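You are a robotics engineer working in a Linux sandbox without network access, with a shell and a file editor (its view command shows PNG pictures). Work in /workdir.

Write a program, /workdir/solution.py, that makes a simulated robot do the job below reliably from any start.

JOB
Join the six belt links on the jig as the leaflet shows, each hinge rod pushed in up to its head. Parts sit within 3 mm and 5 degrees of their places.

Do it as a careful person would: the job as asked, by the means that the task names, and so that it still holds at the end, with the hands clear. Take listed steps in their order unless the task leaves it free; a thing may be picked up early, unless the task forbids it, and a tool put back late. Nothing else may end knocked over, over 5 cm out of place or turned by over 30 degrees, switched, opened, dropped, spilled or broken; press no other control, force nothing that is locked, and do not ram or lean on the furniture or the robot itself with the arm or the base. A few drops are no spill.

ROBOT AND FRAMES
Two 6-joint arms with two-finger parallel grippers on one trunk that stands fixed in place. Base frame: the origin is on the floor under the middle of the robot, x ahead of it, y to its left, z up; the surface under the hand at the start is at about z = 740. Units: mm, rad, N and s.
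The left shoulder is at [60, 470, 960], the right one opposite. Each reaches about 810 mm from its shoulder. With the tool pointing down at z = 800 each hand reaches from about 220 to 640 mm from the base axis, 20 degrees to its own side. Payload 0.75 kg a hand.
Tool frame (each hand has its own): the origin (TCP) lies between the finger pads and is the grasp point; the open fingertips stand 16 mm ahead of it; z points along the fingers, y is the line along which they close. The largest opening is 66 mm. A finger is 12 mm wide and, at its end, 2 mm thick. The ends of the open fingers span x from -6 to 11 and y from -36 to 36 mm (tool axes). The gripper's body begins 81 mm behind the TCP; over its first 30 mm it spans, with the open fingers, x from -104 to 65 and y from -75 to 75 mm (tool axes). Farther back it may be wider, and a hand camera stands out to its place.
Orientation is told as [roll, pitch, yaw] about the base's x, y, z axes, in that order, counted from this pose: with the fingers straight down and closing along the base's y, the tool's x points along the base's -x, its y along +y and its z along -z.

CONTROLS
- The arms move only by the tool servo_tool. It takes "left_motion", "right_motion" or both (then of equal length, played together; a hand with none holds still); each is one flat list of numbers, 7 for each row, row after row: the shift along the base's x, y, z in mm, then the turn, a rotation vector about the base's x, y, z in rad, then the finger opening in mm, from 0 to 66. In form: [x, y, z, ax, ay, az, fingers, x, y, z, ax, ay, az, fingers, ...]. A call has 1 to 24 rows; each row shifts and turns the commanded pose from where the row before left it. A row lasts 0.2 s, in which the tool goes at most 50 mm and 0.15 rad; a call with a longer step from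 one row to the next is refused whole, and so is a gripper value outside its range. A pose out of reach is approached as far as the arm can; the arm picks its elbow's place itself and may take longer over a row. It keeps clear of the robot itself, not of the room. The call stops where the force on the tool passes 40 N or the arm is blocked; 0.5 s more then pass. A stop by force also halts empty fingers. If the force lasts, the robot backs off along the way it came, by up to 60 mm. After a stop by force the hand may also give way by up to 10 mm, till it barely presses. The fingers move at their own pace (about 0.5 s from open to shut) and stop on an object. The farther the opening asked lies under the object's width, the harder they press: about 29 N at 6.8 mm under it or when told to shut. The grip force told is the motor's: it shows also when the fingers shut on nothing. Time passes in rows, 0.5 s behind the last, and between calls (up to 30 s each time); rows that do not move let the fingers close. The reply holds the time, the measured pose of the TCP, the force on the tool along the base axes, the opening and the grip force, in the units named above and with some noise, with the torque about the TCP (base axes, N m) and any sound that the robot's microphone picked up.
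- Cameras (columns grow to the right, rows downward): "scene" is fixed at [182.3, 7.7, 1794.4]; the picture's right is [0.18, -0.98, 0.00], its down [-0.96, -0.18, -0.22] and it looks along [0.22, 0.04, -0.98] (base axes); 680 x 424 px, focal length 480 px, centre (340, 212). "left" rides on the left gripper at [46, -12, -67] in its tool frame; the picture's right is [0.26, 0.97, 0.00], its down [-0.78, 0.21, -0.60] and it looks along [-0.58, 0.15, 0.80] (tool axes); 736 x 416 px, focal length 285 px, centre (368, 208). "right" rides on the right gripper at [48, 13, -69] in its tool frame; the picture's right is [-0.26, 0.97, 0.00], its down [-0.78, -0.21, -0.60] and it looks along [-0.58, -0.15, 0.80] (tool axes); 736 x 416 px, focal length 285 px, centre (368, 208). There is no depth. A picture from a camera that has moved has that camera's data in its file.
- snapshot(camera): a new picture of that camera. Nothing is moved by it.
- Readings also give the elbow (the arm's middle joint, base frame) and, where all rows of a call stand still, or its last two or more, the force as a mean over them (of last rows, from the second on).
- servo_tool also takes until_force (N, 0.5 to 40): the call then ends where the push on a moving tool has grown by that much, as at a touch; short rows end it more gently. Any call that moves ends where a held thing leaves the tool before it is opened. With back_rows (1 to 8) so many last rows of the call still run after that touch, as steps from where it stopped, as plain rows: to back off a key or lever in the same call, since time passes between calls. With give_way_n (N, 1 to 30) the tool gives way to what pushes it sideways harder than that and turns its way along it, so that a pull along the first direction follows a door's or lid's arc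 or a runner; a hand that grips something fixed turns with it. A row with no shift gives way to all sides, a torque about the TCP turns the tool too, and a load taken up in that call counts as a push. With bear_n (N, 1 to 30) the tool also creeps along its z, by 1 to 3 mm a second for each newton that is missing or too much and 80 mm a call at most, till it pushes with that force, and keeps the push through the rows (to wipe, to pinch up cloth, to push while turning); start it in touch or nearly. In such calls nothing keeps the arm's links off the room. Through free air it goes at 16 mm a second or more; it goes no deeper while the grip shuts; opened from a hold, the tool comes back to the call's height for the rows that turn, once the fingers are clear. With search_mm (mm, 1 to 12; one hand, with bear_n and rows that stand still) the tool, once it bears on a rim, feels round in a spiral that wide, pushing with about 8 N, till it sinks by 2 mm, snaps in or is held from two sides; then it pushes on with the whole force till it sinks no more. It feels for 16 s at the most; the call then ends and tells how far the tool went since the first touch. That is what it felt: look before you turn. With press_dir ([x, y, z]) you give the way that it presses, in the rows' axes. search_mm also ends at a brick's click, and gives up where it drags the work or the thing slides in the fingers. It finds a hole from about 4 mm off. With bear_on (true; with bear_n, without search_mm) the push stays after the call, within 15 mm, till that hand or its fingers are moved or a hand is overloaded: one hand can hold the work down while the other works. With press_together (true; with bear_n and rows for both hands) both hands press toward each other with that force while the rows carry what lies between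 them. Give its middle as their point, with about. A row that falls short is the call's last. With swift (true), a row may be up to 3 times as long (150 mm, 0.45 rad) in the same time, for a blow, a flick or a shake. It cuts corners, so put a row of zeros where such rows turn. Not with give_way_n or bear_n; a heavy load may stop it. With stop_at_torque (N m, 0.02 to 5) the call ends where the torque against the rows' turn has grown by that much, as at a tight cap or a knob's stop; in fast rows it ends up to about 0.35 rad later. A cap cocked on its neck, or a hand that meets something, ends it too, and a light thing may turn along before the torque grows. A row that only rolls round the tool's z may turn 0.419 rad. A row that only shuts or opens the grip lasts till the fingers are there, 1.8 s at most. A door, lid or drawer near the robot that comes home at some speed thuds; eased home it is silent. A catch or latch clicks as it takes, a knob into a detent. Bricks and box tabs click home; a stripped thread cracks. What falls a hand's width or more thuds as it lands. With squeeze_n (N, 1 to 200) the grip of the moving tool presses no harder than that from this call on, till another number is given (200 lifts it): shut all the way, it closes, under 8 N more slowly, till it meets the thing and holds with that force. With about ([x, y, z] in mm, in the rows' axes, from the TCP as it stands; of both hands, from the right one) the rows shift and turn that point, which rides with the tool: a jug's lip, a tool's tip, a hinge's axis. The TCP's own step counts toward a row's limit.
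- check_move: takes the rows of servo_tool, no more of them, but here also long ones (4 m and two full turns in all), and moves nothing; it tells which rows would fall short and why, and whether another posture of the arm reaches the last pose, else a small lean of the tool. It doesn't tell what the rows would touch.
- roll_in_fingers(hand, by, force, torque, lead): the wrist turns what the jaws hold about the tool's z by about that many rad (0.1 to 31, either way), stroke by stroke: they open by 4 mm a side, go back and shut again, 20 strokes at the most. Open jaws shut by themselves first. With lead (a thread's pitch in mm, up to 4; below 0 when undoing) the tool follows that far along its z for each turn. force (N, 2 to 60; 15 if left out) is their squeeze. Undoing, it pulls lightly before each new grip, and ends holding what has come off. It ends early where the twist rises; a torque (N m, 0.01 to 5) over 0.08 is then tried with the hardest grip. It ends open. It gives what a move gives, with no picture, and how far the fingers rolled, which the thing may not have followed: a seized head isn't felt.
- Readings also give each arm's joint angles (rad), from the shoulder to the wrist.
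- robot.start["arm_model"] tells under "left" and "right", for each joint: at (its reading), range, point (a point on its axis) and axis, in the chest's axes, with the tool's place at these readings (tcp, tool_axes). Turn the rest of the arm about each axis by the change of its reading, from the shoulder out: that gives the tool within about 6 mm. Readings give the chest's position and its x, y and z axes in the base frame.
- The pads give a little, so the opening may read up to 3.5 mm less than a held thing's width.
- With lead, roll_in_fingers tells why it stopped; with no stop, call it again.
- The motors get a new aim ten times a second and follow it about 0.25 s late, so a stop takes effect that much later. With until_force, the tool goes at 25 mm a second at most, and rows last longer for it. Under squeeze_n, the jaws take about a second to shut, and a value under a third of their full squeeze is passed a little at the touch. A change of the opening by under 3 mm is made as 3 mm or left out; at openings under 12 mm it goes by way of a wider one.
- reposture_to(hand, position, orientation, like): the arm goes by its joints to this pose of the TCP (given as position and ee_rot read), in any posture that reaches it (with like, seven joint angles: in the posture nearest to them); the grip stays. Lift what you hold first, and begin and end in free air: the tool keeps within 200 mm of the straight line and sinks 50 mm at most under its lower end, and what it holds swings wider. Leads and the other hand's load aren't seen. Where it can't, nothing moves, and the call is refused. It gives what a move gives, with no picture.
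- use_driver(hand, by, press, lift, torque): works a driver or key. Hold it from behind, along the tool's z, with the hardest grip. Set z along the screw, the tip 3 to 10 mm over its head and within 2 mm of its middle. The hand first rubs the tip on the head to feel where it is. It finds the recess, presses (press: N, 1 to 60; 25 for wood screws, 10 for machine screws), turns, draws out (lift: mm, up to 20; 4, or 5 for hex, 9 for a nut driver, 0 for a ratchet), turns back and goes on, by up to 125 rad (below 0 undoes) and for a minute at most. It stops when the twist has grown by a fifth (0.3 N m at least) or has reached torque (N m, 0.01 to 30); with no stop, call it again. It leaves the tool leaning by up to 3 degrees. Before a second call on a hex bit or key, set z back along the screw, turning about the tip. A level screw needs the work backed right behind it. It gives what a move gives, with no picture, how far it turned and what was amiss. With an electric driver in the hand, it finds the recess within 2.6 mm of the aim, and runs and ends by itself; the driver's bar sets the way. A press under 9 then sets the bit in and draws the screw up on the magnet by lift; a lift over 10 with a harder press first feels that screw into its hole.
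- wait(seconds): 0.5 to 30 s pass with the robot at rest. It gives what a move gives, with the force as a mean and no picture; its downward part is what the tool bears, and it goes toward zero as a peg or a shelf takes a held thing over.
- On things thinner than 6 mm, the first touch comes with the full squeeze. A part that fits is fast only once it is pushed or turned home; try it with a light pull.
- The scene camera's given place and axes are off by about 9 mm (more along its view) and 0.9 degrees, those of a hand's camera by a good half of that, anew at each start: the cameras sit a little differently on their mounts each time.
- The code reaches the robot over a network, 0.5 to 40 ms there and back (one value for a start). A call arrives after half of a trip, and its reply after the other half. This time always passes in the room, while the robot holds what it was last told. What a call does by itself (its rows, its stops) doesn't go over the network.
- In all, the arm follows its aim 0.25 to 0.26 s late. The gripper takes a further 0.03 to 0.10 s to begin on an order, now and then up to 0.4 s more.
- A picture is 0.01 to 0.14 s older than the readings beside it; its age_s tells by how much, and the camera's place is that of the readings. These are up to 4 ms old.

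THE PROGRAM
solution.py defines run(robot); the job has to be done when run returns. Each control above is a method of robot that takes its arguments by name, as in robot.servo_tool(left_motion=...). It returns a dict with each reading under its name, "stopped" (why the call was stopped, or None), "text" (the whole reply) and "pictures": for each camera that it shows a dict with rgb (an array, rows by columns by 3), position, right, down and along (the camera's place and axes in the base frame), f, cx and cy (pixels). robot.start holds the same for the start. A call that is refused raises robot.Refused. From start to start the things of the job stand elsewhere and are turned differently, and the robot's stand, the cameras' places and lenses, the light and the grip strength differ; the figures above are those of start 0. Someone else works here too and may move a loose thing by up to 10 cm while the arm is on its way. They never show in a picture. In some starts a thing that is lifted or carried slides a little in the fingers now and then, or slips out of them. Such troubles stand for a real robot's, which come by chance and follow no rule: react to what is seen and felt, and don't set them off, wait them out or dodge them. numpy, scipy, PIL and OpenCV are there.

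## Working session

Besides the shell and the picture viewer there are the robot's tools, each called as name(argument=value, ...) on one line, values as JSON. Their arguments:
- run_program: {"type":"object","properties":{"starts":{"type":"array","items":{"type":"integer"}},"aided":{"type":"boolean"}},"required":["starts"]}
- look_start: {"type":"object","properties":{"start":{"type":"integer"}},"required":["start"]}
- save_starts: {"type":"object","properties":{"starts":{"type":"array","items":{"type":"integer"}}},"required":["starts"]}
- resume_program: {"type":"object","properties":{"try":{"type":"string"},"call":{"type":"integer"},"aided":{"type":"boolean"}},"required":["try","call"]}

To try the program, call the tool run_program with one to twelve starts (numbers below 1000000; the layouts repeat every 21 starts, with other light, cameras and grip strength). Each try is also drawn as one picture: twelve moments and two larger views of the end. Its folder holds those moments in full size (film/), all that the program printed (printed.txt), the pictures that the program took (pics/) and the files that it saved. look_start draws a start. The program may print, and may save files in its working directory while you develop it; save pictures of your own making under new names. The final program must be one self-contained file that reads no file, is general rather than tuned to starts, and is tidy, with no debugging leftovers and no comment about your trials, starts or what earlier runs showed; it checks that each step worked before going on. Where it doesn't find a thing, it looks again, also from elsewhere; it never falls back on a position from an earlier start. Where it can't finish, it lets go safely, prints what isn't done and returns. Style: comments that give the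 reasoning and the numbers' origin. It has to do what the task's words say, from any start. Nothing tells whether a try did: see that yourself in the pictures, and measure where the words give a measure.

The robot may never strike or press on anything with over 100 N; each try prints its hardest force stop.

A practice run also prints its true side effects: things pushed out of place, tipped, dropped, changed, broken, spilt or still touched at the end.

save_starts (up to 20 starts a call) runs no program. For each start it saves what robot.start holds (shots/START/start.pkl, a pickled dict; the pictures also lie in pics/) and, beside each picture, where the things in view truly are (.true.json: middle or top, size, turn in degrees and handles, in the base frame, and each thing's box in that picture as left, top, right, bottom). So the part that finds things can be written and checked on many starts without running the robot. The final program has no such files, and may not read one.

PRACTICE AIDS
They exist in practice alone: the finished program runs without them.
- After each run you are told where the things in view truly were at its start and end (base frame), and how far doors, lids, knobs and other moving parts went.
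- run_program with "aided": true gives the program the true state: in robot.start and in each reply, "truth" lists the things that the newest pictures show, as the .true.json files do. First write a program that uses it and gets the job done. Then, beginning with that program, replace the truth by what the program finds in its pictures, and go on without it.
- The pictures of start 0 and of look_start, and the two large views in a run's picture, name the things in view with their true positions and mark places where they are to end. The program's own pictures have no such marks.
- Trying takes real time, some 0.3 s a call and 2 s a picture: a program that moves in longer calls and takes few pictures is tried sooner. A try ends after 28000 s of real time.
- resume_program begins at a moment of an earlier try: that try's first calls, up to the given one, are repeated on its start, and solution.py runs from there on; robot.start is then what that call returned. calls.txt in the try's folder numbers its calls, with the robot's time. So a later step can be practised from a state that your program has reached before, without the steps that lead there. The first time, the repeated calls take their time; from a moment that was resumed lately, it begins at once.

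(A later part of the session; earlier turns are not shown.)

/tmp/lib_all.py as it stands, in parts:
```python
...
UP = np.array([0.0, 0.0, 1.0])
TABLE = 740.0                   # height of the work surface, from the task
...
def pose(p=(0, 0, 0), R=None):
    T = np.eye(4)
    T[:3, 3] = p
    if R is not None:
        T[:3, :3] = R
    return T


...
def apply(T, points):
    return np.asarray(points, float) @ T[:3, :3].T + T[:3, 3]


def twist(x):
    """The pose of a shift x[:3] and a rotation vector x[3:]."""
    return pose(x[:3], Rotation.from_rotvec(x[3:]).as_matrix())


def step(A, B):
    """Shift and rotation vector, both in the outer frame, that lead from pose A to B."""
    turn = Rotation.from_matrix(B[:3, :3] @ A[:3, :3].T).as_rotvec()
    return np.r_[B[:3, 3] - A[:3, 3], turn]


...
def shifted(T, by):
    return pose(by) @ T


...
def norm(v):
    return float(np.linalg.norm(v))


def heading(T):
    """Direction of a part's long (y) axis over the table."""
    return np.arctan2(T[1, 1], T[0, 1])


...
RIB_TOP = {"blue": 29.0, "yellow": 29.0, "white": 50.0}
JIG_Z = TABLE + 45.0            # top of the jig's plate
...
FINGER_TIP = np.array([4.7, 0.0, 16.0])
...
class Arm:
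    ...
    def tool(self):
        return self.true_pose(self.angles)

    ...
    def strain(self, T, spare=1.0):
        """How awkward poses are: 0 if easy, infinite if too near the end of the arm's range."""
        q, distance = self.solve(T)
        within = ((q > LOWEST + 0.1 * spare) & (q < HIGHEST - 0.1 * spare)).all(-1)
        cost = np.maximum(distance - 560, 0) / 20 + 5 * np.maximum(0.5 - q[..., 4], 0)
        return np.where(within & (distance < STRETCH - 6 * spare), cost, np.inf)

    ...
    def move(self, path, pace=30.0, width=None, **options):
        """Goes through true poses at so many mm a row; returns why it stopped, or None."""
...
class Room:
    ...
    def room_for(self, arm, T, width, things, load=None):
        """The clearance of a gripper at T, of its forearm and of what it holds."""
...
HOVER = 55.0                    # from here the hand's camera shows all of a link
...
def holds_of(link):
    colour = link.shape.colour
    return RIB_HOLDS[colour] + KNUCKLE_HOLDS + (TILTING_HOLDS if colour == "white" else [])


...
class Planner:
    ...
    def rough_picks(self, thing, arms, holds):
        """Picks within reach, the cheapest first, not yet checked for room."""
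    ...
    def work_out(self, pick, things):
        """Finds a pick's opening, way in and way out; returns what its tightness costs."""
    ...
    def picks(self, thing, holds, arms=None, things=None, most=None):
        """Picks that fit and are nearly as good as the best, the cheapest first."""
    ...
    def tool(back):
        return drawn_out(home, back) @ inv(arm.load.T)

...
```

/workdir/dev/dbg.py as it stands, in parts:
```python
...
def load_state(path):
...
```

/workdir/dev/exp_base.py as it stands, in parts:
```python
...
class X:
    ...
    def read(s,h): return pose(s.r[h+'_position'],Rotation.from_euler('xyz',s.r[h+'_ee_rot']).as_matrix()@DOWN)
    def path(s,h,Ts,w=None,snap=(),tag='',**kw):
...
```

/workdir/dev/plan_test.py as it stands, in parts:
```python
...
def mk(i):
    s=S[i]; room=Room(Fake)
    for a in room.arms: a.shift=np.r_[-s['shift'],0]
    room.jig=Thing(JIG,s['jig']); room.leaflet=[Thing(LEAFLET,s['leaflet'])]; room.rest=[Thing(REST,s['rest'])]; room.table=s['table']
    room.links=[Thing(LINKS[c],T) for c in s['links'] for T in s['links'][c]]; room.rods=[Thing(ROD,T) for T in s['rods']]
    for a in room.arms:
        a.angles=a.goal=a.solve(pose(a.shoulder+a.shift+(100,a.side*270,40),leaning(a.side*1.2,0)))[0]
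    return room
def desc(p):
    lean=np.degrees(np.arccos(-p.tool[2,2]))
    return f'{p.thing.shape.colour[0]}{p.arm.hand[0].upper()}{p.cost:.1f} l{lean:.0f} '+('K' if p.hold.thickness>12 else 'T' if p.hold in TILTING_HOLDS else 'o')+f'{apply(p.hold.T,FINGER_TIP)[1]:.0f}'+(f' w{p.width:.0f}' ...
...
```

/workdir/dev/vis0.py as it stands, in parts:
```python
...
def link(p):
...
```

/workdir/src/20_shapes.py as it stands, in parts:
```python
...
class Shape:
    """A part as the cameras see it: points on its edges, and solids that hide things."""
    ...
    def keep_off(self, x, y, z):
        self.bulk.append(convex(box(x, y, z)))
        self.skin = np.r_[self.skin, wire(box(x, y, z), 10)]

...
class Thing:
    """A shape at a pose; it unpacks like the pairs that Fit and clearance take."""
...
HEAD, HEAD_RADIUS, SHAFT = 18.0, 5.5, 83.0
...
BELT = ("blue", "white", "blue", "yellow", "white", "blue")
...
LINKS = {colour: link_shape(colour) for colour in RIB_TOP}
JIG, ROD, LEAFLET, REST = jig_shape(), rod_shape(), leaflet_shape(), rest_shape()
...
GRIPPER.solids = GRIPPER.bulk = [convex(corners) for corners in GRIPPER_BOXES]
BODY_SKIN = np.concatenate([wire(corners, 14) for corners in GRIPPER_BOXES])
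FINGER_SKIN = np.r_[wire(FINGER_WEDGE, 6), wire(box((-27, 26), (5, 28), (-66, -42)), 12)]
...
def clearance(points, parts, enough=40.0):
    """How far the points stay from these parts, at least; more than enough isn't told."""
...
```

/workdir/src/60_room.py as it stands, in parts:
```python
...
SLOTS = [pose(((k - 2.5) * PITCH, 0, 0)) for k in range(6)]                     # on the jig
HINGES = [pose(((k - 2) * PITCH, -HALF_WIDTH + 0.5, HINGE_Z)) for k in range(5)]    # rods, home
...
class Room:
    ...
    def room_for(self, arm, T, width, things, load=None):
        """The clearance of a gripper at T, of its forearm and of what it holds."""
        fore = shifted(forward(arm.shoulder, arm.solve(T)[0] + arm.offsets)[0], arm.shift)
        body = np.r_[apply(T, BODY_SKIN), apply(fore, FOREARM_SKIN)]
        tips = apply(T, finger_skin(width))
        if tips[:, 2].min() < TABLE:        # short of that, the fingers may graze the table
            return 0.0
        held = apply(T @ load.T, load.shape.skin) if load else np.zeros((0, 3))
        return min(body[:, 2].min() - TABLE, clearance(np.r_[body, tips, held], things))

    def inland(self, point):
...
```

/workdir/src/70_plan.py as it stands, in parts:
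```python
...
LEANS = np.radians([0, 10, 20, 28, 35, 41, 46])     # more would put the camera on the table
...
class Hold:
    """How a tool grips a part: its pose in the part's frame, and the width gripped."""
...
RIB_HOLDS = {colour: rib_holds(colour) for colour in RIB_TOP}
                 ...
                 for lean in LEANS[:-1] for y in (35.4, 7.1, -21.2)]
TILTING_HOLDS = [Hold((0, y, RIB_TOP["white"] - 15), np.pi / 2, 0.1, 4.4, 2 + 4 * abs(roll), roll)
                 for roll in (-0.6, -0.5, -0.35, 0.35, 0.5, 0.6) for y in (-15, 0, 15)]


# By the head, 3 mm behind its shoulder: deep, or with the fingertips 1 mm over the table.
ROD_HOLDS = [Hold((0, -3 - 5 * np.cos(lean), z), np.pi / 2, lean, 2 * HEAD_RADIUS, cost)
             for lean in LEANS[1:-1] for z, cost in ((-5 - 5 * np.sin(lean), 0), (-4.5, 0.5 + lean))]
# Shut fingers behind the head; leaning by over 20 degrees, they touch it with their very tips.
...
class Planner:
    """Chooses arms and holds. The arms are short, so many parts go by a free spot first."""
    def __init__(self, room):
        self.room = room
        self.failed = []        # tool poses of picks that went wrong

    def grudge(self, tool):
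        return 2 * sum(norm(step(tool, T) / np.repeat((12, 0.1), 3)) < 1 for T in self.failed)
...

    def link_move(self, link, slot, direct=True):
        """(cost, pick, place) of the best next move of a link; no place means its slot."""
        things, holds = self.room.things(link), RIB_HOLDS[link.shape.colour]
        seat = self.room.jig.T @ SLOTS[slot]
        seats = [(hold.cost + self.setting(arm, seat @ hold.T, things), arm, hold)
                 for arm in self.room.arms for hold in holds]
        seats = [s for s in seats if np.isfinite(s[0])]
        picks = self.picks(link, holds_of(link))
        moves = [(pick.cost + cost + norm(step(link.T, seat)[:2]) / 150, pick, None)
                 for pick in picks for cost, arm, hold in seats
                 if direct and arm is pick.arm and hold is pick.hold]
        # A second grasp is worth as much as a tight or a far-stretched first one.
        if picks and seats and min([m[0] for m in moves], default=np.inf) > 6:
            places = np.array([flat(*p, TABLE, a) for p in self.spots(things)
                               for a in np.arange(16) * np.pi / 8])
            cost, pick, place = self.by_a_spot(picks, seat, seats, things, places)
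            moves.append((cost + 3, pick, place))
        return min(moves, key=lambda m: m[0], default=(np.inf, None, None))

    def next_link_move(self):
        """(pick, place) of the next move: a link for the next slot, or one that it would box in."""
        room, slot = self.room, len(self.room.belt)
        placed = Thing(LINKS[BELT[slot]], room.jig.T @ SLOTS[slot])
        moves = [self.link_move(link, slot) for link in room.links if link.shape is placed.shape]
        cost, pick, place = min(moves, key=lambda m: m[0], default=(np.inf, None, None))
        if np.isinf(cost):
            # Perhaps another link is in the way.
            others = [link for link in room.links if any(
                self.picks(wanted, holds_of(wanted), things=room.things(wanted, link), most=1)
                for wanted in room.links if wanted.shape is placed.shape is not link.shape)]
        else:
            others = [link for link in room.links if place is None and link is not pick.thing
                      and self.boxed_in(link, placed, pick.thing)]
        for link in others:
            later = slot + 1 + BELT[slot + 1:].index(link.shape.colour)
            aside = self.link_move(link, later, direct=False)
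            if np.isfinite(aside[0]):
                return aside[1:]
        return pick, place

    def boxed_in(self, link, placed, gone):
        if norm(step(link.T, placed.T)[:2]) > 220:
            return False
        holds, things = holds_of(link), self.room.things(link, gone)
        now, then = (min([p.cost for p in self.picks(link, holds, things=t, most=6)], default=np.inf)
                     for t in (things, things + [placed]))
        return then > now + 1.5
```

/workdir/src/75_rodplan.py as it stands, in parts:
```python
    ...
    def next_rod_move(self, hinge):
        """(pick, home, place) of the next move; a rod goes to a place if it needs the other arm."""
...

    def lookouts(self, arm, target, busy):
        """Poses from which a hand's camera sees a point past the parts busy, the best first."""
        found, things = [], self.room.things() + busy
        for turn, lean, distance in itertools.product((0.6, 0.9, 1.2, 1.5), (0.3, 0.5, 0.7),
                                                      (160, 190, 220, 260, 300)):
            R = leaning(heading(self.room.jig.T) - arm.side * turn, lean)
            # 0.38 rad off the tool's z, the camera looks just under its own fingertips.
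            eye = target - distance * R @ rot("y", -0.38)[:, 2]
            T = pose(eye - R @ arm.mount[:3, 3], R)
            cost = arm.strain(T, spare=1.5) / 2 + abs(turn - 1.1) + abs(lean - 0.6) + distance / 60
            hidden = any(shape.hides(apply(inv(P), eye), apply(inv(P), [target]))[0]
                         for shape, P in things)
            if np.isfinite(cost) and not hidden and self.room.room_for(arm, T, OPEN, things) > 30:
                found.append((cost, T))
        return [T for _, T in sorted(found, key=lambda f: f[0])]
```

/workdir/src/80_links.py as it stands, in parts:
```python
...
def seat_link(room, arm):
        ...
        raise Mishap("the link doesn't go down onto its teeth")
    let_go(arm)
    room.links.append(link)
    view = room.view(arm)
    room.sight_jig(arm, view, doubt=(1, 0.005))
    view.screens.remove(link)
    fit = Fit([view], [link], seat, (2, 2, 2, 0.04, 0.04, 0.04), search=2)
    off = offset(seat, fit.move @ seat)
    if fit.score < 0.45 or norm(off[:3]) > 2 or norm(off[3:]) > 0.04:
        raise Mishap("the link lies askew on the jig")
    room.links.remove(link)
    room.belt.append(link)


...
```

```bash
cd /workdir; python - <<'E'
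import re
def sub(f,a,b):
    s=open(f).read(); assert s.count(a)==1,(f,a,s.count(a)); open(f,'w').write(s.replace(a,b))
sub('src/20_shapes.py','''BODY_SKIN = np''','''# The beam that carries the arms, in the base frame: there check_move begins to refuse.
BEAM = Shape()
BEAM.keep_off((0, 168), (-800, 800), (TABLE, 830))
BODY_SKIN = np''')
sub('src/60_room.py','''        return min(body[:, 2].min() - TABLE, clearance(np.r_[body, tips, held], things))''',
'''        return min(body[:, 2].min() - TABLE,
                   clearance(np.r_[body, tips, held], [*things, (BEAM, pose(arm.shift))]))''')
sub('src/70_plan.py','''ROD_HOLDS = [Hold((0, -3 - 5 * np.cos(lean), z), np.pi / 2, lean, 2 * HEAD_RADIUS, cost)
             for lean in LEANS[1:-1] for z, cost in ((-5 - 5 * np.sin(lean), 0), (-4.5, 0.5 + lean))]''',
'''# An upright hand meets the links' ribs before the rod is home, which costs a second move.
ROD_HOLDS = [Hold((0, -3 - 5 * np.cos(lean), z), np.pi / 2, lean, 2 * HEAD_RADIUS,
                  cost + 0.4 * (lean < 0.3))
             for lean in LEANS[:-1] for z, cost in ((-5 - 5 * np.sin(lean), 0), (-4.5, 0.5 + lean))]''')
sub('src/75_rodplan.py','''    def lookouts(self, arm, target, busy):
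        """Poses from which a hand's camera sees a point past the parts busy, the best first."""
        found, things = [], self.room.things() + busy''','''    def lookouts(self, arm, target, busy):
        """Poses from which a hand's camera sees a point past the parts busy, the best first."""
        found, things = [], self.room.things() + busy
        screens = [(shape, P) for shape, P in things if shape is not ROD]''')
sub('src/75_rodplan.py','''for shape, P in things)
            if np''','''for shape, P in screens)
            if np''')
sub('src/70_plan.py','''        things, holds = self.room.things(link), RIB_HOLDS[link.shape.colour]
        seat = self.room.jig.T @ SLOTS[slot]
''','''        holds, seat = RIB_HOLDS[link.shape.colour], self.room.jig.T @ SLOTS[slot]
        things = self.room.things(link) + [self.seated(k) for k in range(len(self.room.belt), slot)]
''')
sub('src/70_plan.py','''    def link_move(self''','''    def seated(self, slot):
        return Thing(LINKS[BELT[slot]], self.room.jig.T @ SLOTS[slot])

    def link_move(self''')
sub('src/70_plan.py','''        placed = Thing(LINKS[BELT[slot]], room.jig.T @ SLOTS[slot])
''','''        placed = self.seated(slot)
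''')
sub('src/70_plan.py','''        if norm(step(link.T, placed.T)[:2]) > 220:
            return False''','''        if norm(step(link.T, placed.T)[:2]) > 220 or any(
                norm(step(link.T, T)[:2]) < 25 for T in self.chosen):
            return False''')
sub('src/70_plan.py','''        self.failed = []        # tool poses of picks that went wrong
''','''        self.failed = []        # tool poses of picks that went wrong
        self.chosen = []        # places where links were set aside; they may stay there
''')
sub('src/70_plan.py','''            if np.isfinite(aside[0]):
''','''            if np.isfinite(aside[0]):
                self.chosen.append(aside[2])
''')
sub('src/80_links.py','''norm(off[:3]) > 2 or norm(off[3:]) > 0.04''','''norm(off[:3]) > 3.5 or norm(off[3:]) > 0.06''')
E
cat > /tmp/a.py <<'E'
import sys; sys.path.insert(0,'dev')
from dbg import *
room=load_state('runs/014_start7/state_586.pkl'); P=Planner(room)
for k in (3,4):
    pick,home,place=P.next_rod_move(k); print(pick and (pick.arm.hand,pick.cost,np.degrees(np.arccos(-pick.tool[2,2]))),place)
for s,c,k in ((1,731,4),(2,3443,4),(19,666,3)):
    room=load_state(f'runs/014_start{s}/state_{c}.pkl'); P=Planner(room); home=room.jig.T@HINGES[k]
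    for a in room.arms: print(a.hand,len(P.lookouts(a,apply(home,(0,-25,0)),[])))
room=load_state('runs/014_start2/state_3344.pkl'); P=Planner(room)
pick,home,place=P.next_rod_move(4); print(pick and (pick.arm.hand,pick.cost,np.degrees(np.arccos(-pick.tool[2,2]))),place)
fs=sorted(glob.glob('runs/014_start2/state_*.pkl'),key=lambda p:int(p.split('_')[-1][:-4]))
for f in fs[1:5]:
    room=load_state(f); P=Planner(room); pick,place=P.next_link_move(); print(f,pick.thing.shape.colour,pick.thing.T[:2,3],None if place is None else place[:2,3])
room=load_state('runs/012_start7/state_217.pkl'); a=room.arms[1]; print((a.tool@a.load.T)[:3,3])
E
python /tmp/a.py; grep -B12 STOPPED runs/012_start7/log.txt | grep TAKE;  (python dev/rodplan_test.py > /tmp/rp.txt &  python dev/plan_test.py > /tmp/lp.txt; wait); cat /tmp/rp.txt /tmp/lp.txt
```

```text
('right', np.float64(2.473313595153251), np.float64(0.0)) None
('right', np.float64(2.473313595153251), np.float64(0.0)) None
left 35
right 46
left 44
right 41
left 45
right 44
('right', np.float64(2.8208976686686302), np.float64(20.000000000868233)) None
runs/014_start2/state_41.pkl blue [553.37 368.  ] None
runs/014_start2/state_78.pkl blue [541.44   2.08] [556.  88.]
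runs/014_start2/state_110.pkl blue [557.07  42.86] [556.  88.]
runs/014_start2/state_137.pkl blue [559.22  42.65] [556.  88.]
[198|453] TAKE yellow right cost 1.9 at [470.5 152.  740. ] lean 46 tip [  0.  -26.   21.6] w 22.0 slide [0. 0. 0.] way [-0. -0. -1.]
0: | R0.3 l41 r40 d190 pl0.0 | R0.2 l35 r29 d220 pl0.0 | R0.5 l28 r14 d220 pl0.0 | R0.3 l28 r0 d260 pl0.0 | R1.0 l28 r0 d260 pr0.0 6s
1: | R0.3 l28 r14 d220 pl0.0 | R0.6 l28 r0 d260 pl0.0 | R0.9 l28 r0 d260 pr0.0 | R1.4 l28 r0 d260 pr0.0 | R1.8 l28 r0 d260 pr0.0 6s
2: | R0.1 l20 r14 d220 pl0.0 | R0.4 l20 r0 d260 pl0.0 | R0.7 l20 r0 d260 pl0.0 | R0.7 l20 r0 d260 pl0.0 | R1.4 l20 r0 d260 pr0.0 6s
3: | R0.8 l41 r14 d220 pl0.0 | R1.6 l10 r14 d220 pl0.0 | R1.9 l10 r0 d260 pr0.0 | R2.6 l10 r0 d260 pr0.0 | R3.2 l10 r0 d260 pr0.0 3s
4: | R0.8 l10 r40 d190 pl0.0 | R0.8 l10 r29 d220 pl0.0 | R1.0 l20 r0 d260 pl0.0 | R1.0 l10 r0 d260 pl0.0 | R1.1 l10 r0 d260 pl0.0 3s
5: | R0.7 l20 >[-150, -64] | L0.2 l18 r0 d260 pl0.0 | R1.2 l41 r40 d220 pl0.0 | R1.6 l20 r29 d220 pl0.0 | R2.0 l10 r29 d220 pl0.4 | R2.6 l10 r14 d220 pr0.1 4s
6: | L0.3 l41 r0 d260 pl0.1 | R0.2 l35 r40 d190 pl0.0 | R0.6 l35 r29 d220 pl0.0 | R1.0 l35 r14 d220 pl0.0 | R1.6 l35 r0 d260 pl0.0 6s
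7: | R0.3 l41 r0 d260 pl0.0 | R0.5 l41 r0 d260 pr0.0 | R1.4 l35 r0 d260 pr0.0 | R2.1 l10 r0 d260 pr0.0 | R2.2 l10 r0 d260 pr0.0 3s
8: | R1.2 l41 r29 d220 pl0.0 | R1.8 l10 r14 d220 pl0.0 | R1.9 l10 r14 d220 pl0.0 | R2.0 l10 r0 d260 pr0.0 | R2.1 l10 r0 d260 pr0.0 3s
9: | L1.1 l20 r0 d260 pl0.4 | L1.2 l28 r0 d260 pl0.1 | R0.6 l28 r40 d220 pl0.0 | R0.2 l20 r29 d220 pl0.0 | R0.5 l20 r14 d220 pl0.0 6s
10: | R1.1 l20 >[-155, -53] | L0.1 l18 r0 d260 pl0.0 | R0.7 l41 r40 d220 pl0.0 | R0.9 l20 r29 d220 pl0.0 | R1.1 l41 r0 d260 pl0.3 | R1.2 l28 r0 d260 pr0.0 7s
11: | L3.3 l20 r0 d260 pl0.0 | R0.8 l20 r14 d220 pl0.0 | R0.7 l20 r14 d220 pl0.0 | R0.7 l20 r0 d260 pl0.0 | R0.9 l20 r0 d260 pl0.0 6s
12: | R0.3 l41 r40 d190 pl0.0 | R0.2 l28 r29 d220 pl0.0 | R0.7 l28 r14 d220 pl0.0 | R1.5 l28 r0 d260 pl0.0 | R2.2 l28 r0 d260 pr0.0 6s
13: | R0.2 l35 r14 d220 pl0.0 | R0.2 l35 r0 d260 pl0.0 | R0.5 l28 r0 d260 pr0.0 | R1.0 l28 r0 d260 pr0.0 | R1.6 l28 r0 d260 pr0.0 6s
14: | R0.2 l35 r40 d190 pl0.0 | R0.4 l28 r29 d220 pl0.0 | R0.8 l28 r14 d220 pl0.0 | R1.4 l35 r0 d260 pl0.0 | R1.5 l20 r0 d260 pr0.0 6s
15: | R0.7 l41 r29 d220 pl0.0 | R0.7 l41 r14 d220 pl0.0 | R1.4 l20 r14 d220 pl0.0 | R1.5 l20 r0 d260 pr0.0 | R1.8 l10 r0 d260 pr0.0 4s
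16: | R0.2 l35 r14 d220 pl0.0 | R0.6 l35 r0 d260 pl0.0 | R0.9 l28 r0 d260 pr0.0 | R0.9 l28 r0 d260 pr0.0 | R1.1 l20 r0 d260 pr0.0 5s
17: | R0.5 l20 >[-122, -165] | L0.1 l18 rnan d260 pl0.1 | R0.8 l41 r40 d220 pl0.0 | R0.9 l28 r29 d220 pl0.0 | R0.9 l41 rnan d260 pl0.0 | R0.9 l20 rnan d260 pl0.0 6s
18: | R0.0 l28 r29 d190 pl0.0 | R0.8 l28 r14 d220 pl0.0 | R0.8 l20 r14 d220 pl0.0 | R1.4 l20 r0 d260 pr0.0 | R1.7 l20 r0 d260 pr0.0 5s
19: | R0.9 l41 r29 d220 pl0.0 | R1.0 l41 r14 d220 pl0.0 | R1.4 l41 r0 d260 pl0.0 | R1.8 l20 r0 d260 pr0.0 STUCK 4s
0: | bL0.1 l28 o8 h90 | wL0.1 l28 o8 h130 | bL0.2 l20 o8 h90 | yL0.1 l28 o8 h130 | wL6.4 l21 T-15 w28 sl20 h132 >[-108, -33] | wR0.3 l35 o8 h130 | bL0.2 l20 o8 h130 >[-108, -9] | bR0.2 l20 o8 h90 20s
1: | wL1.4 l35 o17 w12 sl20 h40 >[108, 138] | bL0.1 l28 o8 h90 | wL0.1 l28 o8 h130 | bR3.6 l28 o8 sl20 h40 >[108, -126] | bR0.3 l35 o8 h90 | yL0.1 l28 o8 h40 >[-132, 138] | yR0.1 l28 o8 h130 | wR0.9 l28 o8 w12 sl20 h90 | bL0.1 l28 o8 h40 >[-108, 66] | bR0.1 l28 o8 h90 38s
2: | bL0.4 l10 o8 h90 | bL3.3 l20 K7 h90 >[-111, 67] | wL0.1 l28 o8 h130 | bL0.1 l28 o8 h130 | yL0.2 l28 o0 h130 | wL0.5 l46 o0 h130 | bR2.8 l20 o-26 w12 sl32 h90 33s
3: | bL0.3 l35 o8 h90 | wL0.4 l41 o8 h130 | bL0.5 l46 o0 h130 | yL0.1 l28 o8 h60 >[-108, -16] | yR0.2 l28 o0 h130 | wL0.3 l35 o8 h130 >[-108, -16] | wR0.1 l28 o8 h90 | bR2.1 l20 o-14 h90 20s
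4: | bL0.1 l28 o8 h90 | wL0.1 l28 o8 h90 | bL0.1 l28 o8 h130 | yL0.1 l28 o8 h130 | wL0.3 l35 o8 h130 | bL0.2 l20 o8 h130 >[-112, -13] | bR0.2 l20 o8 h90 18s
5: | bL0.1 l28 o8 h90 | wL0.1 l28 o8 h130 | bR0.1 l28 o8 h40 >[-120, -64] | bL0.3 l35 o0 h90 | yL0.5 l46 o0 h180 | wL0.1 l28 o8 h40 >[-120, 32] | wR0.9 l46 o0 h130 | bL2.5 l35 K7 h130 >[-96, -64] | bR0.6 l41 o0 h90 19s
6: | wL1.4 l28 o0 w12 sl20 h40 >[109, 146] | bL0.2 l20 o8 h90 | wL0.1 l28 o8 h130 | bL0.3 l35 o8 h130 | yL0.1 l28 o8 h130 | wL0.1 l28 o8 h130 | bL2.3 l20 K7 h40 >[133, 218] | bL0.5 l46 o8 h130 22s
7: | bL0.4 l41 o8 h90 | wR0.6 l41 o0 h90 | bR0.2 l28 o0 h90 | yR1.8 l46 o-26 h130 | wL3.8 l41 K35 h130 >[-107, 24] | wR0.1 l28 o8 h90 | bL0.1 l28 o8 h40 >[-107, 96] | bR0.1 l28 o8 h90 20s
8: | bL0.1 l28 o8 h90 | wL0.1 l28 o8 h130 | bL0.1 l28 o8 h90 | yL1.0 l41 o8 h180 | wL0.1 l28 o8 h40 >[-116, 91] | wR0.1 l28 o8 h130 | bL0.1 l28 o8 h40 >[-116, 91] | bR0.1 l28 o8 h90 23s
9: | bL0.2 l20 o8 h90 | wL0.1 l28 o8 h90 | bL0.1 l28 o8 h130 | yL0.1 l28 o8 h130 | wL0.1 l28 o8 h130 | bL0.1 l28 o8 h130 15s
10: | bL1.0 l20 o8 h90 | wL0.1 l28 o8 h130 | bL0.3 l35 o8 h130 | yL0.5 l46 o0 h130 | wR0.5 l46 o0 h130 | bL3.3 l28 K7 sl32 h40 >[-101, -78] | bR0.4 l41 o0 h130 22s
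11: | bL0.5 l20 o8 sl10 h90 | wL0.1 l28 o8 h90 | bL0.1 l28 o8 h130 | yL0.1 l28 o8 h130 | wL0.3 l35 o8 h130 | bL0.5 l46 o0 h130 17s
12: | bL0.2 l20 o8 h90 | wL0.1 l28 o8 h130 | bL0.1 l28 o8 h130 | yL0.1 l28 o8 h130 | wR1.5 l28 o0 w12 sl32 h90 | bL0.2 l20 o8 h40 >[-100, 5] | bR0.3 l28 o0 h90 29s
13: | bL0.1 l28 o8 h90 | wL0.1 l28 o8 h130 | bL0.5 l46 o8 h130 | yL0.4 l10 o8 h40 >[-134, 187] | yR0.3 l35 o0 h130 | wR2.2 l28 o0 w12 sl32 h90 | bL0.3 l20 o8 h40 >[-110, 67] | bR0.1 l28 o8 h90 29s
14: | bL0.1 l28 o8 h90 | wL0.1 l28 o8 h130 | bL0.5 l46 o8 h180 | yL0.1 l28 o8 h130 | wL0.3 l35 o0 h130 | bL0.6 l0 o8 h130 >[-109, 1] | bR0.3 l20 o0 h90 16s
15: | bL0.1 l28 o8 h90 | wL0.1 l28 o8 h130 | bL0.4 l41 o8 h130 | yL0.5 l46 o0 h130 | wL0.2 l20 o8 h130 >[-113, 82] | wR0.3 l35 o8 h90 | bL0.1 l28 o8 h130 >[-113, 34] | bR0.1 l28 o8 h90 22s
16: | bL0.7 l20 o0 w12 h90 | wL0.4 l41 o8 h90 | bL1.5 l35 o-14 h130 | yL0.1 l28 o8 h40 >[-124, 136] | yR0.3 l35 o8 h90 STUCK 15s
17: | bL0.1 l28 o8 h90 | wL0.1 l28 o8 w12 h130 | bL0.2 l20 o8 h130 | yL0.1 l28 o8 h130 | wL0.1 l28 o8 h130 | bL0.9 l28 o8 h130 16s
18: | bL0.1 l28 o8 h90 | wL0.6 l28 o8 h130 | bL0.9 l28 o0 sl20 h90 | yL0.5 l46 o0 h130 | wL0.2 l20 o8 h130 >[-112, 37] | wR0.2 l28 o0 h90 | bL0.7 l35 o0 h130 >[-112, -11] | bR0.1 l28 o8 h90 20s
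19: | bL0.1 l28 o8 h90 | wL0.1 l28 o8 h130 | bL0.1 l28 o8 h90 | yL0.5 l46 o8 h130 | wL1.8 l46 o-26 h130 | bL0.1 l28 o8 h40 >[-98, 48] | bR0.5 l28 o8 sl10 h90 22sTraceback (most recent call last):
  File "/tmp/a.py", line 14, in <module>
    room=load_state('runs/012_start7/state_217.pkl'); a=room.arms[1]; print((a.tool@a.load.T)[:3,3])
  File "/workdir/dev/dbg.py", line 39, in load_state
    room = Room.__new__(Room); vars(room).update(u(pickle.load(open(path, 'rb')))); room.robot = None
                                                               ~~~~^^^^^^^^^^^^
FileNotFoundError: [Errno 2] No such file or directory: 'runs/012_start7/state_217.pkl'
/workdir/dev/rodplan_test.py:16: RuntimeWarning: invalid value encountered in arccos
  out+=f' r{np.degrees(np.arccos(home[2,2])):.0f}'+(f' d{norm((L[0]@room.other(a).mount)[:3,3]-tg):.0f}' if L else ' NOLOOK')+(f' p{pu[0][1].hand[0]}{pu[0][0]:.1f}' if pu else ' NOPUSH')
```

```bash
cd /workdir; cat > /tmp/a.py <<'E'
import sys; sys.path.insert(0,'dev')
from plan_test import *
room=mk(16); P=Planner(room)
print([(l.shape.colour,l.T[:2,3],np.degrees(heading(l.T)).round()) for l in room.links], room.arms[0].shift, room.jig.T[:3,3])
for n in range(5):
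    p,place=P.next_link_move(); room.links.remove(p.thing)
    if place is None: p.thing.T=room.jig.T@SLOTS[len(room.belt)]; room.belt.append(p.thing)
    else: p.thing.T=place; room.links.append(p.thing)
for l in room.links:
    print(l.shape.colour,l.T[:2,3],np.degrees(heading(l.T)))
    R=P.rough_picks(l,room.arms,holds_of(l)); print(len(R),[desc(p) for p in P.picks(l,holds_of(l))][:5])
    for p in R[:8]: print('   ',p.arm.hand,np.degrees(np.arccos(-p.tool[2,2])).round(),apply(p.hold.T,FINGER_TIP),round(p.cost,1),room.room_for(p.arm,p.tool,22,room.things(l)),p.arm.strain(shifted(p.tool,HOVER*UP),spare=.5))
room=mk(19); P=Planner(room); room.links=[]
for l in room.rods:
    R=P.rough_picks(l,room.arms,ROD_HOLDS); print(l.T[:2,3],len(R),len(P.picks(l,ROD_HOLDS)))
    for p in R[:8]: print('   ',p.arm.hand,np.degrees(np.arccos(-p.tool[2,2])).round(),apply(p.hold.T,FINGER_TIP),round(p.cost,1),room.room_for(p.arm,p.tool,22,room.things(l)),p.arm.strain(shifted(p.tool,HOVER*UP),spare=.5),P.work_out(p,room.things(l)))
E
python /tmp/a.py
```

```text
[('blue', array([433.01,  22.85]), np.float64(92.0)), ('blue', array([606.22, 162.08]), np.float64(60.0)), ('blue', array([622.39, 270.65]), np.float64(-2.0)), ('yellow', array([319.07, 376.73]), np.float64(105.0)), ('white', array([376.13, -85.51]), np.float64(77.0)), ('white', array([592.66,  40.86]), np.float64(52.0))] [-18.63 -12.53   0.  ] [511.73 -48.08 790.  ]
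blue [606.22 162.08] 60.37330807548602
9 ['bL2.3 l20 K7', 'bL2.3 l28 K7', 'bL3.0 l28 K35', 'bL3.0 l20 K35', 'bL3.3 l28 K-21']
    left 20.0 [-27.     7.1    4.71] 2.3 19.37239079443151 0.0
    left 28.0 [-27.     7.1    5.35] 2.3 21.589236026613506 0.0
    left 20.0 [-27.   -21.2    4.71] 2.6 9.58352542128469 0.0
    left 28.0 [-27.   -21.2    5.35] 2.7 10.321918520454624 0.0
    left 28.0 [-27.    35.4    5.35] 3.0 36.38296498178005 0.0
    left 20.0 [-27.    35.4    4.71] 3.0 31.900919382117948 0.0
    left 10.0 [-27.     7.1    3.87] 3.4 19.35484543810046 1.0101462259777805
    left 10.0 [-27.   -21.2    3.87] 3.7 9.337912821956834 0.9726443844012351
white [592.66  40.86] 51.503804929458035
12 []
    left 28.0 [-27.     7.1    5.35] 2.6 -6.788020699879626 0.40317774970608866
    left 35.0 [-27.     7.1    5.87] 2.6 -6.594135981470434 0.0
    left 28.0 [-27.   -21.2    5.35] 2.9 -6.842009929632339 0.3782706139243885
    left 35.0 [-27.   -21.2    5.87] 3.0 -6.594135981363704 0.0
    left 35.0 [-27.    35.4    5.87] 3.3 -4.629900508682029 0.0
    left 28.0 [-27.    35.4    5.35] 3.4 -5.777085808992962 0.4984073155970236
    left 35.0 [ 0.   0.  35.5] 5.4 -6.950151259746316 0.6919258907339951
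    left 35.0 [  0.  -15.   35.5] 5.4 -6.950151259689784 0.6966812428425669
[ 366.98 -319.56] 6 6
    right 41.0 [ 0.   -6.77 -5.  ] 0.6 9.66611096624463 0.7046021104990916 0.3258855889268896
    right 0.0 [ 0. -8. -5.] 0.8 8.450000081711096 0.0 1.1833333060963014
    right 10.0 [ 0.   -7.92 -5.  ] 1.0 10.07336417956445 0.0 0.6422119401451832
    right 0.0 [ 0.  -8.  -4.5] 1.4 8.950000081711096 0.0 1.0166666394296346
    right 10.0 [ 0.   -7.92 -3.63] 1.6 11.231651000976846 0.0 0.25611633300771786
    right 41.0 [ 0.   -6.77 -1.22] 1.8 9.666110966207256 0.7469630788616157 0.3258855889254697
[ 440.67 -411.85] 12 12
    right 41.0 [ 0.   -6.77 -5.  ] 0.4 8.78531077670641 0.13465701365316662 1.0715630744311966
    right 10.0 [ 0.   -7.92 -5.  ] 0.7 6.935052630544227 0.0 1.688315789818591
    right 35.0 [ 0.  -7.1 -5. ] 0.7 8.973511220467103 0.40621222605081136 1.0088295931776325
    right 20.0 [ 0.  -7.7 -5. ] 0.7 8.838221387611796 0.0 1.0539262041294013
    right 0.0 [ 0. -8. -5.] 0.8 5.090027693492708 0.0 2.3033241021690976
    right 28.0 [ 0.   -7.41 -5.  ] 0.9 8.973511220458953 0.34066400344543946 1.008829593180349
    right 0.0 [ 0.  -8.  -4.5] 1.4 5.0900276935005735 0.0 2.3033241021664757
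    right 10.0 [ 0.   -7.92 -3.63] 1.4 6.935052630565657 0.0 1.6883157898114476
[ 415.91 -381.13] 10 10
    right 41.0 [ 0.   -6.77 -5.  ] 0.5 10.37976488462943 0.383219654077126 0.5400783717901897
    right 10.0 [ 0.   -7.92 -5.  ] 0.7 8.861267358317924 0.0 1.046244213894025
    right 0.0 [ 0. -8. -5.] 0.8 7.016376170610059 0.0 1.6612079431299804
    right 35.0 [ 0.  -7.1 -5. ] 0.9 10.911410485933821 0.7400831697291355 0.3628631713553929
    right 20.0 [ 0.  -7.7 -5. ] 1.0 10.293984489270732 0.129371320546674 0.5686718369097559
    right 0.0 [ 0.  -8.  -4.5] 1.4 7.016376170616532 0.0 1.6612079431278228
    right 10.0 [ 0.   -7.92 -3.63] 1.4 8.86126735833571 0.0 1.046244213888097
    right 41.0 [ 0.   -6.77 -1.22] 1.7 10.911410485988348 0.3945048795361805 0.36286317133721724
[ 465.09 -443.  ] 12 12
    right 41.0 [ 0.   -6.77 -5.  ] 0.3 7.815357425370657 0.0 1.3948808582097811
    right 20.0 [ 0.  -7.7 -5. ] 0.4 7.7835936545357 0.0 1.4054687818214333
    right 35.0 [ 0.  -7.1 -5. ] 0.6 7.8153574253601334 0.154189702704913 1.3948808582132888
    right 28.0 [ 0.   -7.41 -5.  ] 0.6 7.815357425346825 0.05949775776355859 1.394880858217725
    right 10.0 [ 0.   -7.92 -5.  ] 0.7 5.879749796665827 0.0 2.040083401111391
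    right 0.0 [ 0. -8. -5.] 0.8 4.0340703838524234 0.0 2.6553098720491923
    right 20.0 [ 0.   -7.7  -2.79] 1.2 7.799475539989622 0.0 1.4001748200034594
    right 0.0 [ 0.  -8.  -4.5] 1.4 4.034070383865192 0.0 2.655309872044936
[ 444.21 -311.25] 4 0
    right 10.0 [ 0.   -7.92 -5.  ] 0.7 -5.618528264685931 0.0 inf
    right 0.0 [ 0. -8. -5.] 0.8 -5.618528264685725 0.0 inf
    right 0.0 [ 0.  -8.  -4.5] 1.4 -5.618528264685807 0.0 inf
    right 10.0 [ 0.   -7.92 -3.63] 1.4 -4.763518172072622 0.0 inf
```

```bash
cd /workdir; cat > /tmp/a.py <<'E'
import sys; sys.path.insert(0,'dev')
from plan_test import *
room=mk(16); P=Planner(room); W=room.links[-1]
for n in range(5):
    slot=len(room.belt)
    print('slot',slot,[desc(p) for p in P.picks(W,holds_of(W))][:4],'then',[desc(p) for p in P.picks(W,holds_of(W),things=room.things(W)+[P.seated(slot)])][:4], P.link_move(W,4 if slot else 1,False)[0])
    p,place=P.next_link_move(); room.links.remove(p.thing)
    if place is None: p.thing.T=room.jig.T@SLOTS[len(room.belt)]; room.belt.append(p.thing)
    else: p.thing.T=place; room.links.append(p.thing)
E
python /tmp/a.py
```

```text
slot 0 [] then [] inf
slot 1 [] then [] inf
slot 2 [] then [] inf
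slot 3 [] then [] inf
slot 3 [] then [] inf
```

```bash
cd /workdir; cat > /tmp/a.py <<'E'
import sys; sys.path.insert(0,'dev')
from plan_test import *
room=mk(16); P=Planner(room); W=room.links[-1]
for jz in (790,785):
  room.jig.T[2,3]=jz
  for p in P.rough_picks(W,room.arms,holds_of(W)):
    print('   ',p.arm.hand,np.degrees(np.arccos(-p.tool[2,2])).round(),apply(p.hold.T,FINGER_TIP),round(p.cost,1),[round(room.room_for(p.arm,p.tool,22,[t]),1) for t in room.things(W)[:9]],p.arm.strain(shifted(p.tool,HOVER*UP),spare=.5),P.work_out(p,room.things(W)))
E
python /tmp/a.py; grep -E "TAKE|SURVEY" runs/012_start16/log.txt | cut -c1-200
```

```text
    left 28.0 [-27.     7.1    5.35] 2.6 [np.float64(-6.0), 40.0, 40.0, 40.0, np.float64(17.6), 40.0, 40.0, 40.0, 40.0] 0.40317774970608866 inf
    left 35.0 [-27.     7.1    5.87] 2.6 [np.float64(-4.8), 40.0, 40.0, 40.0, np.float64(18.2), 40.0, 40.0, 40.0, 40.0] 0.0 inf
    left 28.0 [-27.   -21.2    5.35] 2.9 [np.float64(-6.0), 40.0, 40.0, np.float64(33.5), np.float64(39.7), 40.0, 40.0, 40.0, 40.0] 0.3782706139243885 inf
    left 35.0 [-27.   -21.2    5.87] 3.0 [np.float64(-4.8), 40.0, 40.0, np.float64(27.7), np.float64(33.0), 40.0, 40.0, 40.0, 40.0] 0.0 inf
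    left 35.0 [-27.    35.4    5.87] 3.3 [np.float64(-4.6), 40.0, 40.0, 40.0, np.float64(-0.3), 40.0, 40.0, 40.0, 40.0] 0.0 inf
    left 28.0 [-27.    35.4    5.35] 3.4 [np.float64(-5.8), 40.0, 40.0, 40.0, np.float64(2.6), 40.0, 40.0, 40.0, 40.0] 0.4984073155970236 inf
    left 35.0 [ 0.   0.  35.5] 5.4 [np.float64(-2.0), 40.0, 40.0, 40.0, 40.0, 40.0, 40.0, 40.0, 40.0] 0.6919258907339951 inf
    left 35.0 [  0.  -15.   35.5] 5.4 [np.float64(-4.2), 40.0, 40.0, 40.0, 40.0, 40.0, 40.0, 40.0, 40.0] 0.6966812428425669 inf
    left 35.0 [ 0.  15.  35.5] 5.4 [np.float64(-4.3), 40.0, 40.0, 40.0, 40.0, 40.0, 40.0, 40.0, 40.0] 0.7013778358867228 inf
    left 35.0 [ 0.  15.  35.5] 5.4 [np.float64(1.0), 40.0, 40.0, 40.0, np.float64(29.8), 40.0, 40.0, 40.0, 40.0] 0.7067711226015717 inf
    left 35.0 [ 0.   0.  35.5] 5.4 [np.float64(-1.2), 40.0, 40.0, 40.0, 40.0, 40.0, 40.0, 40.0, 40.0] 0.7310583115055806 inf
    left 35.0 [  0.  -15.   35.5] 5.4 [np.float64(2.9), 40.0, 40.0, 40.0, np.float64(31.0), 40.0, 40.0, 40.0, 40.0] 0.7802594449726599 inf
    left 28.0 [-27.     7.1    5.35] 2.6 [np.float64(-5.6), 40.0, 40.0, 40.0, np.float64(17.6), 40.0, 40.0, 40.0, 40.0] 0.40317774970608866 inf
    left 35.0 [-27.     7.1    5.87] 2.6 [np.float64(-5.5), 40.0, 40.0, 40.0, np.float64(18.2), 40.0, 40.0, 40.0, 40.0] 0.0 inf
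    left 28.0 [-27.   -21.2    5.35] 2.9 [np.float64(-5.6), 40.0, 40.0, np.float64(33.5), np.float64(39.7), 40.0, 40.0, 40.0, 40.0] 0.3782706139243885 inf
    left 35.0 [-27.   -21.2    5.87] 3.0 [np.float64(-5.5), 40.0, 40.0, np.float64(27.7), np.float64(33.0), 40.0, 40.0, 40.0, 40.0] 0.0 inf
    left 35.0 [-27.    35.4    5.87] 3.3 [np.float64(-5.5), 40.0, 40.0, 40.0, np.float64(-0.3), 40.0, 40.0, 40.0, 40.0] 0.0 inf
    left 28.0 [-27.    35.4    5.35] 3.4 [np.float64(-2.9), 40.0, 40.0, 40.0, np.float64(2.6), 40.0, 40.0, 40.0, 40.0] 0.4984073155970236 inf
    left 35.0 [ 0.   0.  35.5] 5.4 [np.float64(0.6), 40.0, 40.0, 40.0, 40.0, 40.0, 40.0, 40.0, 40.0] 0.6919258907339951 inf
    left 35.0 [  0.  -15.   35.5] 5.4 [np.float64(-2.6), 40.0, 40.0, 40.0, 40.0, 40.0, 40.0, 40.0, 40.0] 0.6966812428425669 inf
    left 35.0 [ 0.  15.  35.5] 5.4 [np.float64(-1.9), 40.0, 40.0, 40.0, 40.0, 40.0, 40.0, 40.0, 40.0] 0.7013778358867228 inf
    left 35.0 [ 0.  15.  35.5] 5.4 [np.float64(5.6), 40.0, 40.0, 40.0, np.float64(29.8), 40.0, 40.0, 40.0, 40.0] 0.7067711226015717 2.751766010061573
    left 35.0 [ 0.   0.  35.5] 5.4 [np.float64(2.9), 40.0, 40.0, 40.0, 40.0, 40.0, 40.0, 40.0, 40.0] 0.7310583115055806 inf
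    left 35.0 [  0.  -15.   35.5] 5.4 [np.float64(6.4), 40.0, 40.0, 40.0, np.float64(31.0), 40.0, 40.0, 40.0, 40.0] 0.7802594449726599 2.4384856145928517
[12|31] SURVEY belt 0 hinged [] links [('b', 433, 23), ('b', 606, 162), ('b', 623, 271), ('y', 319, 377), ('w', 376, -85), ('w', 593, 41)] rods 5
[41|111] SURVEY belt 0 hinged [] links [('b', 433, 23), ('b', 606, 162), ('b', 622, 271), ('y', 319, 377), ('w', 376, -86), ('w', 593, 41)] rods 5
[41|111] TAKE white left cost 7.7 at [592.5  41.  740. ] lean 29 tip [ 0.  15.  35.5] w 28.0 slide [7.  7.2 0. ] way [-0. -0. -1.]
[77|199] SURVEY belt 0 hinged [] links [('b', 433, 23), ('b', 606, 162), ('b', 622, 271), ('y', 319, 377), ('w', 376, -85), ('w', 413, 135)] rods 5
[77|199] TAKE blue left cost 0.1 at [433.   22.8 740. ] lean 28 tip [ 0.   8.  20.3] w 12.4 slide [0. 0. 0.] way [-0. -0. -1.]
[117|287] SURVEY belt 1 hinged [] links [('b', 606, 162), ('b', 622, 271), ('y', 319, 377), ('w', 376, -85), ('w', 413, 135)] rods 5
[117|287] TAKE white left cost 0.4 at [412.9 135.3 740. ] lean 41 tip [ 0.   8.  36.3] w 22.0 slide [0. 0. 0.] way [-0. -0. -1.]
[158|370] SURVEY belt 2 hinged [] links [('b', 606, 162), ('b', 622, 271), ('y', 319, 377), ('w', 376, -85)] rods 5
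[158|370] TAKE blue left cost 1.7 at [622.4 270.7 740. ] lean 35 tip [  0.  -14.   20.9] w 22.0 slide [0. 0. 0.] way [-0. -0. -1.]
[198|456] SURVEY belt 3 hinged [] links [('b', 606, 162), ('y', 319, 377), ('w', 376, -85)] rods 5
[198|456] TAKE yellow left cost 0.2 at [319.1 376.7 740. ] lean 20 tip [ 0.   8.  19.7] w 22.0 slide [0. 0. 0.] way [-0. -0. -1.]
[227|528] SURVEY belt 3 hinged [] links [('b', 606, 162), ('y', 391, 62), ('w', 376, -86)] rods 5
[227|528] TAKE yellow right cost 0.1 at [391.3  61.8 740. ] lean 28 tip [ 0.   8.  20.3] w 22.0 slide [0. 0. 0.] way [-0. -0. -1.]
[267|614] SURVEY belt 4 hinged [] links [('b', 606, 162), ('w', 376, -85)] rods 5
[267|614] TAKE white right cost 0.2 at [376.1 -85.5 740. ] lean 20 tip [ 0.   8.  34.7] w 22.0 slide [0. 0. 0.] way [-0. -0. -1.]
[276|649] SURVEY belt 4 hinged [] links [('b', 606, 162), ('w', 308, -75)] rods 5
[276|649] TAKE white right cost 0.2 at [308.4 -74.9 740. ] lean 20 tip [ 0.   8.  34.7] w 22.0 slide [0. 0. 0.] way [-0. -0. -1.]
[314|728] SURVEY belt 5 hinged [] links [('b', 606, 162)] rods 5
[314|728] TAKE blue left cost 5.3 at [606.2 162.  740. ] lean 20 tip [-27.    7.1   4.7] w 22.0 slide [0. 0. 0.] way [-0. -0. -1.]
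[347|800] SURVEY belt 5 hinged [] links [('b', 413, -7)] rods 5
[347|800] TAKE blue right cost 0.1 at [412.8  -7.  740. ] lean 28 tip [ 0.   8.  20.3] w 22.0 slide [0. 0. 0.] way [-0. -0. -1.]
[385|879] SURVEY belt 6 hinged [] links [] rods 5
```

```bash
cd /workdir; python - <<'E'
def sub(f,a,b):
    s=open(f).read(); assert s.count(a)==1,(f,a,s.count(a)); open(f,'w').write(s.replace(a,b))
sub('src/70_plan.py','''TILTING_HOLDS = [Hold((0, y, RIB_TOP["white"] - 15), np.pi / 2, 0.1, 4.4, 2 + 4 * abs(roll), roll)
                 for roll in (-0.6, -0.5, -0.35, 0.35, 0.5, 0.6) for y in (-15, 0, 15)]
''','''TILTING_HOLDS = [Hold((0, y, RIB_TOP["white"] - 15), np.pi / 2, lean, 4.4,
                      2 + 4 * abs(roll) + abs(y) / 30, roll)
                 for roll in (-0.6, -0.5, -0.35, 0.35, 0.5, 0.6) for y in (-27, -15, 0, 15, 27)
                 for lean in (0.1, 0.4)]
''')
sub('dev/plan_test.py','''    for a in room.arms:
        a.angles''','''    room.jig.T=room.jig.T.copy(); room.jig.T[2,3]=JIG_Z
    seed=int(os.environ.get('SEED',0))
    if seed:
        rng=np.random.default_rng(seed*100+i)
        for l in room.links: l.T=l.T@twist(np.r_[rng.normal(size=2)*2.5,0,0,0,rng.normal()*.04])
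        for a in room.arms: a.shift=a.shift+rng.normal(size=3)*(4,4,2); a.offsets=rng.normal(size=6)*(.012,.012,.012,.035,.035,.035)
    for a in room.arms:
        a.angles''')
sub('dev/plan_test.py','import sys;','import sys,os;')
E
(SEED=1 python dev/plan_test.py > /tmp/lp1.txt &  SEED=2 python dev/plan_test.py > /tmp/lp2.txt; wait); sed -E 's/ h[0-9]+//g; s/ \| [bwy][LR]0\.[0-9] l[0-9]+ o-?[0-9]+/./g' /tmp/lp1.txt /tmp/lp2.txt | sort -n
```

```text
0: | wL4.1 l30 T0 w28 sl20 >[108, 87]...... >[-108, 15]. 24s
0:. | wL2.5 l35 o8 w12 sl32 >[108, 87].. sl10.. | bL1.0 l46 o-14 24s
1: | wL1.0 l35 o8 w12 sl20 >[108, 138].. sl10 | bR1.9 l28 o17 sl20 | yL1.0 l46 o-14. >[-108, -6].. >[-108, 90]. 30s
1: | wL1.7 l35 o17 sl32 >[108, 162].... >[-132, 138] | bR3.6 l28 o17 w12 sl20 >[108, -126].. w12 sl20. 34s
2:.. | bL3.8 l20 o17 w12 sl32. sl10 | bR4.5 l35 K7 >[105, -125].. 26s
2:.. | bR4.7 l28 o-14 >[105, -101]... | bR2.0 l20 o-14 w12 sl32 32s
3:.. | bR1.1 l41 o0. >[-132, 128].. >[-108, 80].. >[-108, 8]. 23s
3:.... >[-108, -16].. >[-108, -16].. >[-132, 32]. 23s
4:...... >[-112, -13]. 20s
4:...... >[-112, -13]. 20s
5:... >[-96, -64]... >[-120, 32]. | bL2.5 l35 K7 >[-96, -64]. 20s
5:... >[-96, -88]... >[-96, -16]. | bL2.3 l35 K7 >[-96, -88]. 19s
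6:. w12 sl20 >[109, 146]..... | bL2.5 l10 K7 >[133, 218]. 22s
6:. w12 sl20 >[109, 146]..... | bL2.5 l10 K7 >[133, 218]. 22s
7: | bL1.0 l35 o0.. >[-107, 96]. | yR1.9 l41 o-26 | wL3.7 l35 K35 >[-107, 24].. >[-107, 72]. 24s
7: | bL1.2 l35 o0.. >[-107, 96]. | yR1.6 l46 o-26 | wL3.7 l41 K35 >[-107, 24].. >[-107, 96]. 23s
8:.... | wL1.0 l46 o-14. >[-116, 91]. 22s
8:..... >[-116, 91].. >[-116, 91]. 25s
9:...... 16s
9:...... 16s
10:. | bL2.3 l28 o-14 w12 sl32 >[-101, -30]... | wL1.4 l46 o-26. >[-125, 42]. 27s
10:..... | bL3.3 l28 K7 sl32 >[-101, -78]. 22s
11:. sl10..... 17s
11:. sl10..... 18s
12:.... | wR1.9 l35 o0 w12 sl32. >[-100, 5]. 28s
12:..... sl20. >[-100, 5]. 23s
13:.... >[-158, 163]. | wR1.0 l28 o0 w12 sl20. >[-110, 67]. 27s
13:.... >[-158, 163].. w12 sl20. >[-110, 67]. 27s
14:...... >[-109, 1]. 17s
14:...... >[-109, 1]. 18s
15:..... >[-113, 58].. >[-113, 34]. 21s
15:..... >[-113, 82].. >[-113, 34]. 22s
16: | wL6.2 l41 T-27 w28 >[-100, 184]. w12. | bL1.7 l35 o-14. >[-124, 112].. | bL2.3 l20 K7 >[-100, 16]. 27s
16: | wL7.9 l35 T-27 w28 >[-28, 232]. w12 sl10. | bL1.9 l35 o-26. >[-124, 112].. | bL2.2 l28 K7 >[-100, 16]. 26s
17:.. w12... | bL1.4 l28 o-14 16s
17:.. w12.... 16s
18:.. | bL1.3 l28 o0 sl32.. >[-112, 37].. >[-112, -11]. 21s
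18:... sl20.. >[-112, 37].. >[-112, -11]. 20s
19:.... | wL1.1 l28 o8 >[-98, 0].. >[-98, 0]. 22s
19:.... | wL1.2 l28 o8 sl10 >[-98, 0].. >[-98, 0]. 24s
```

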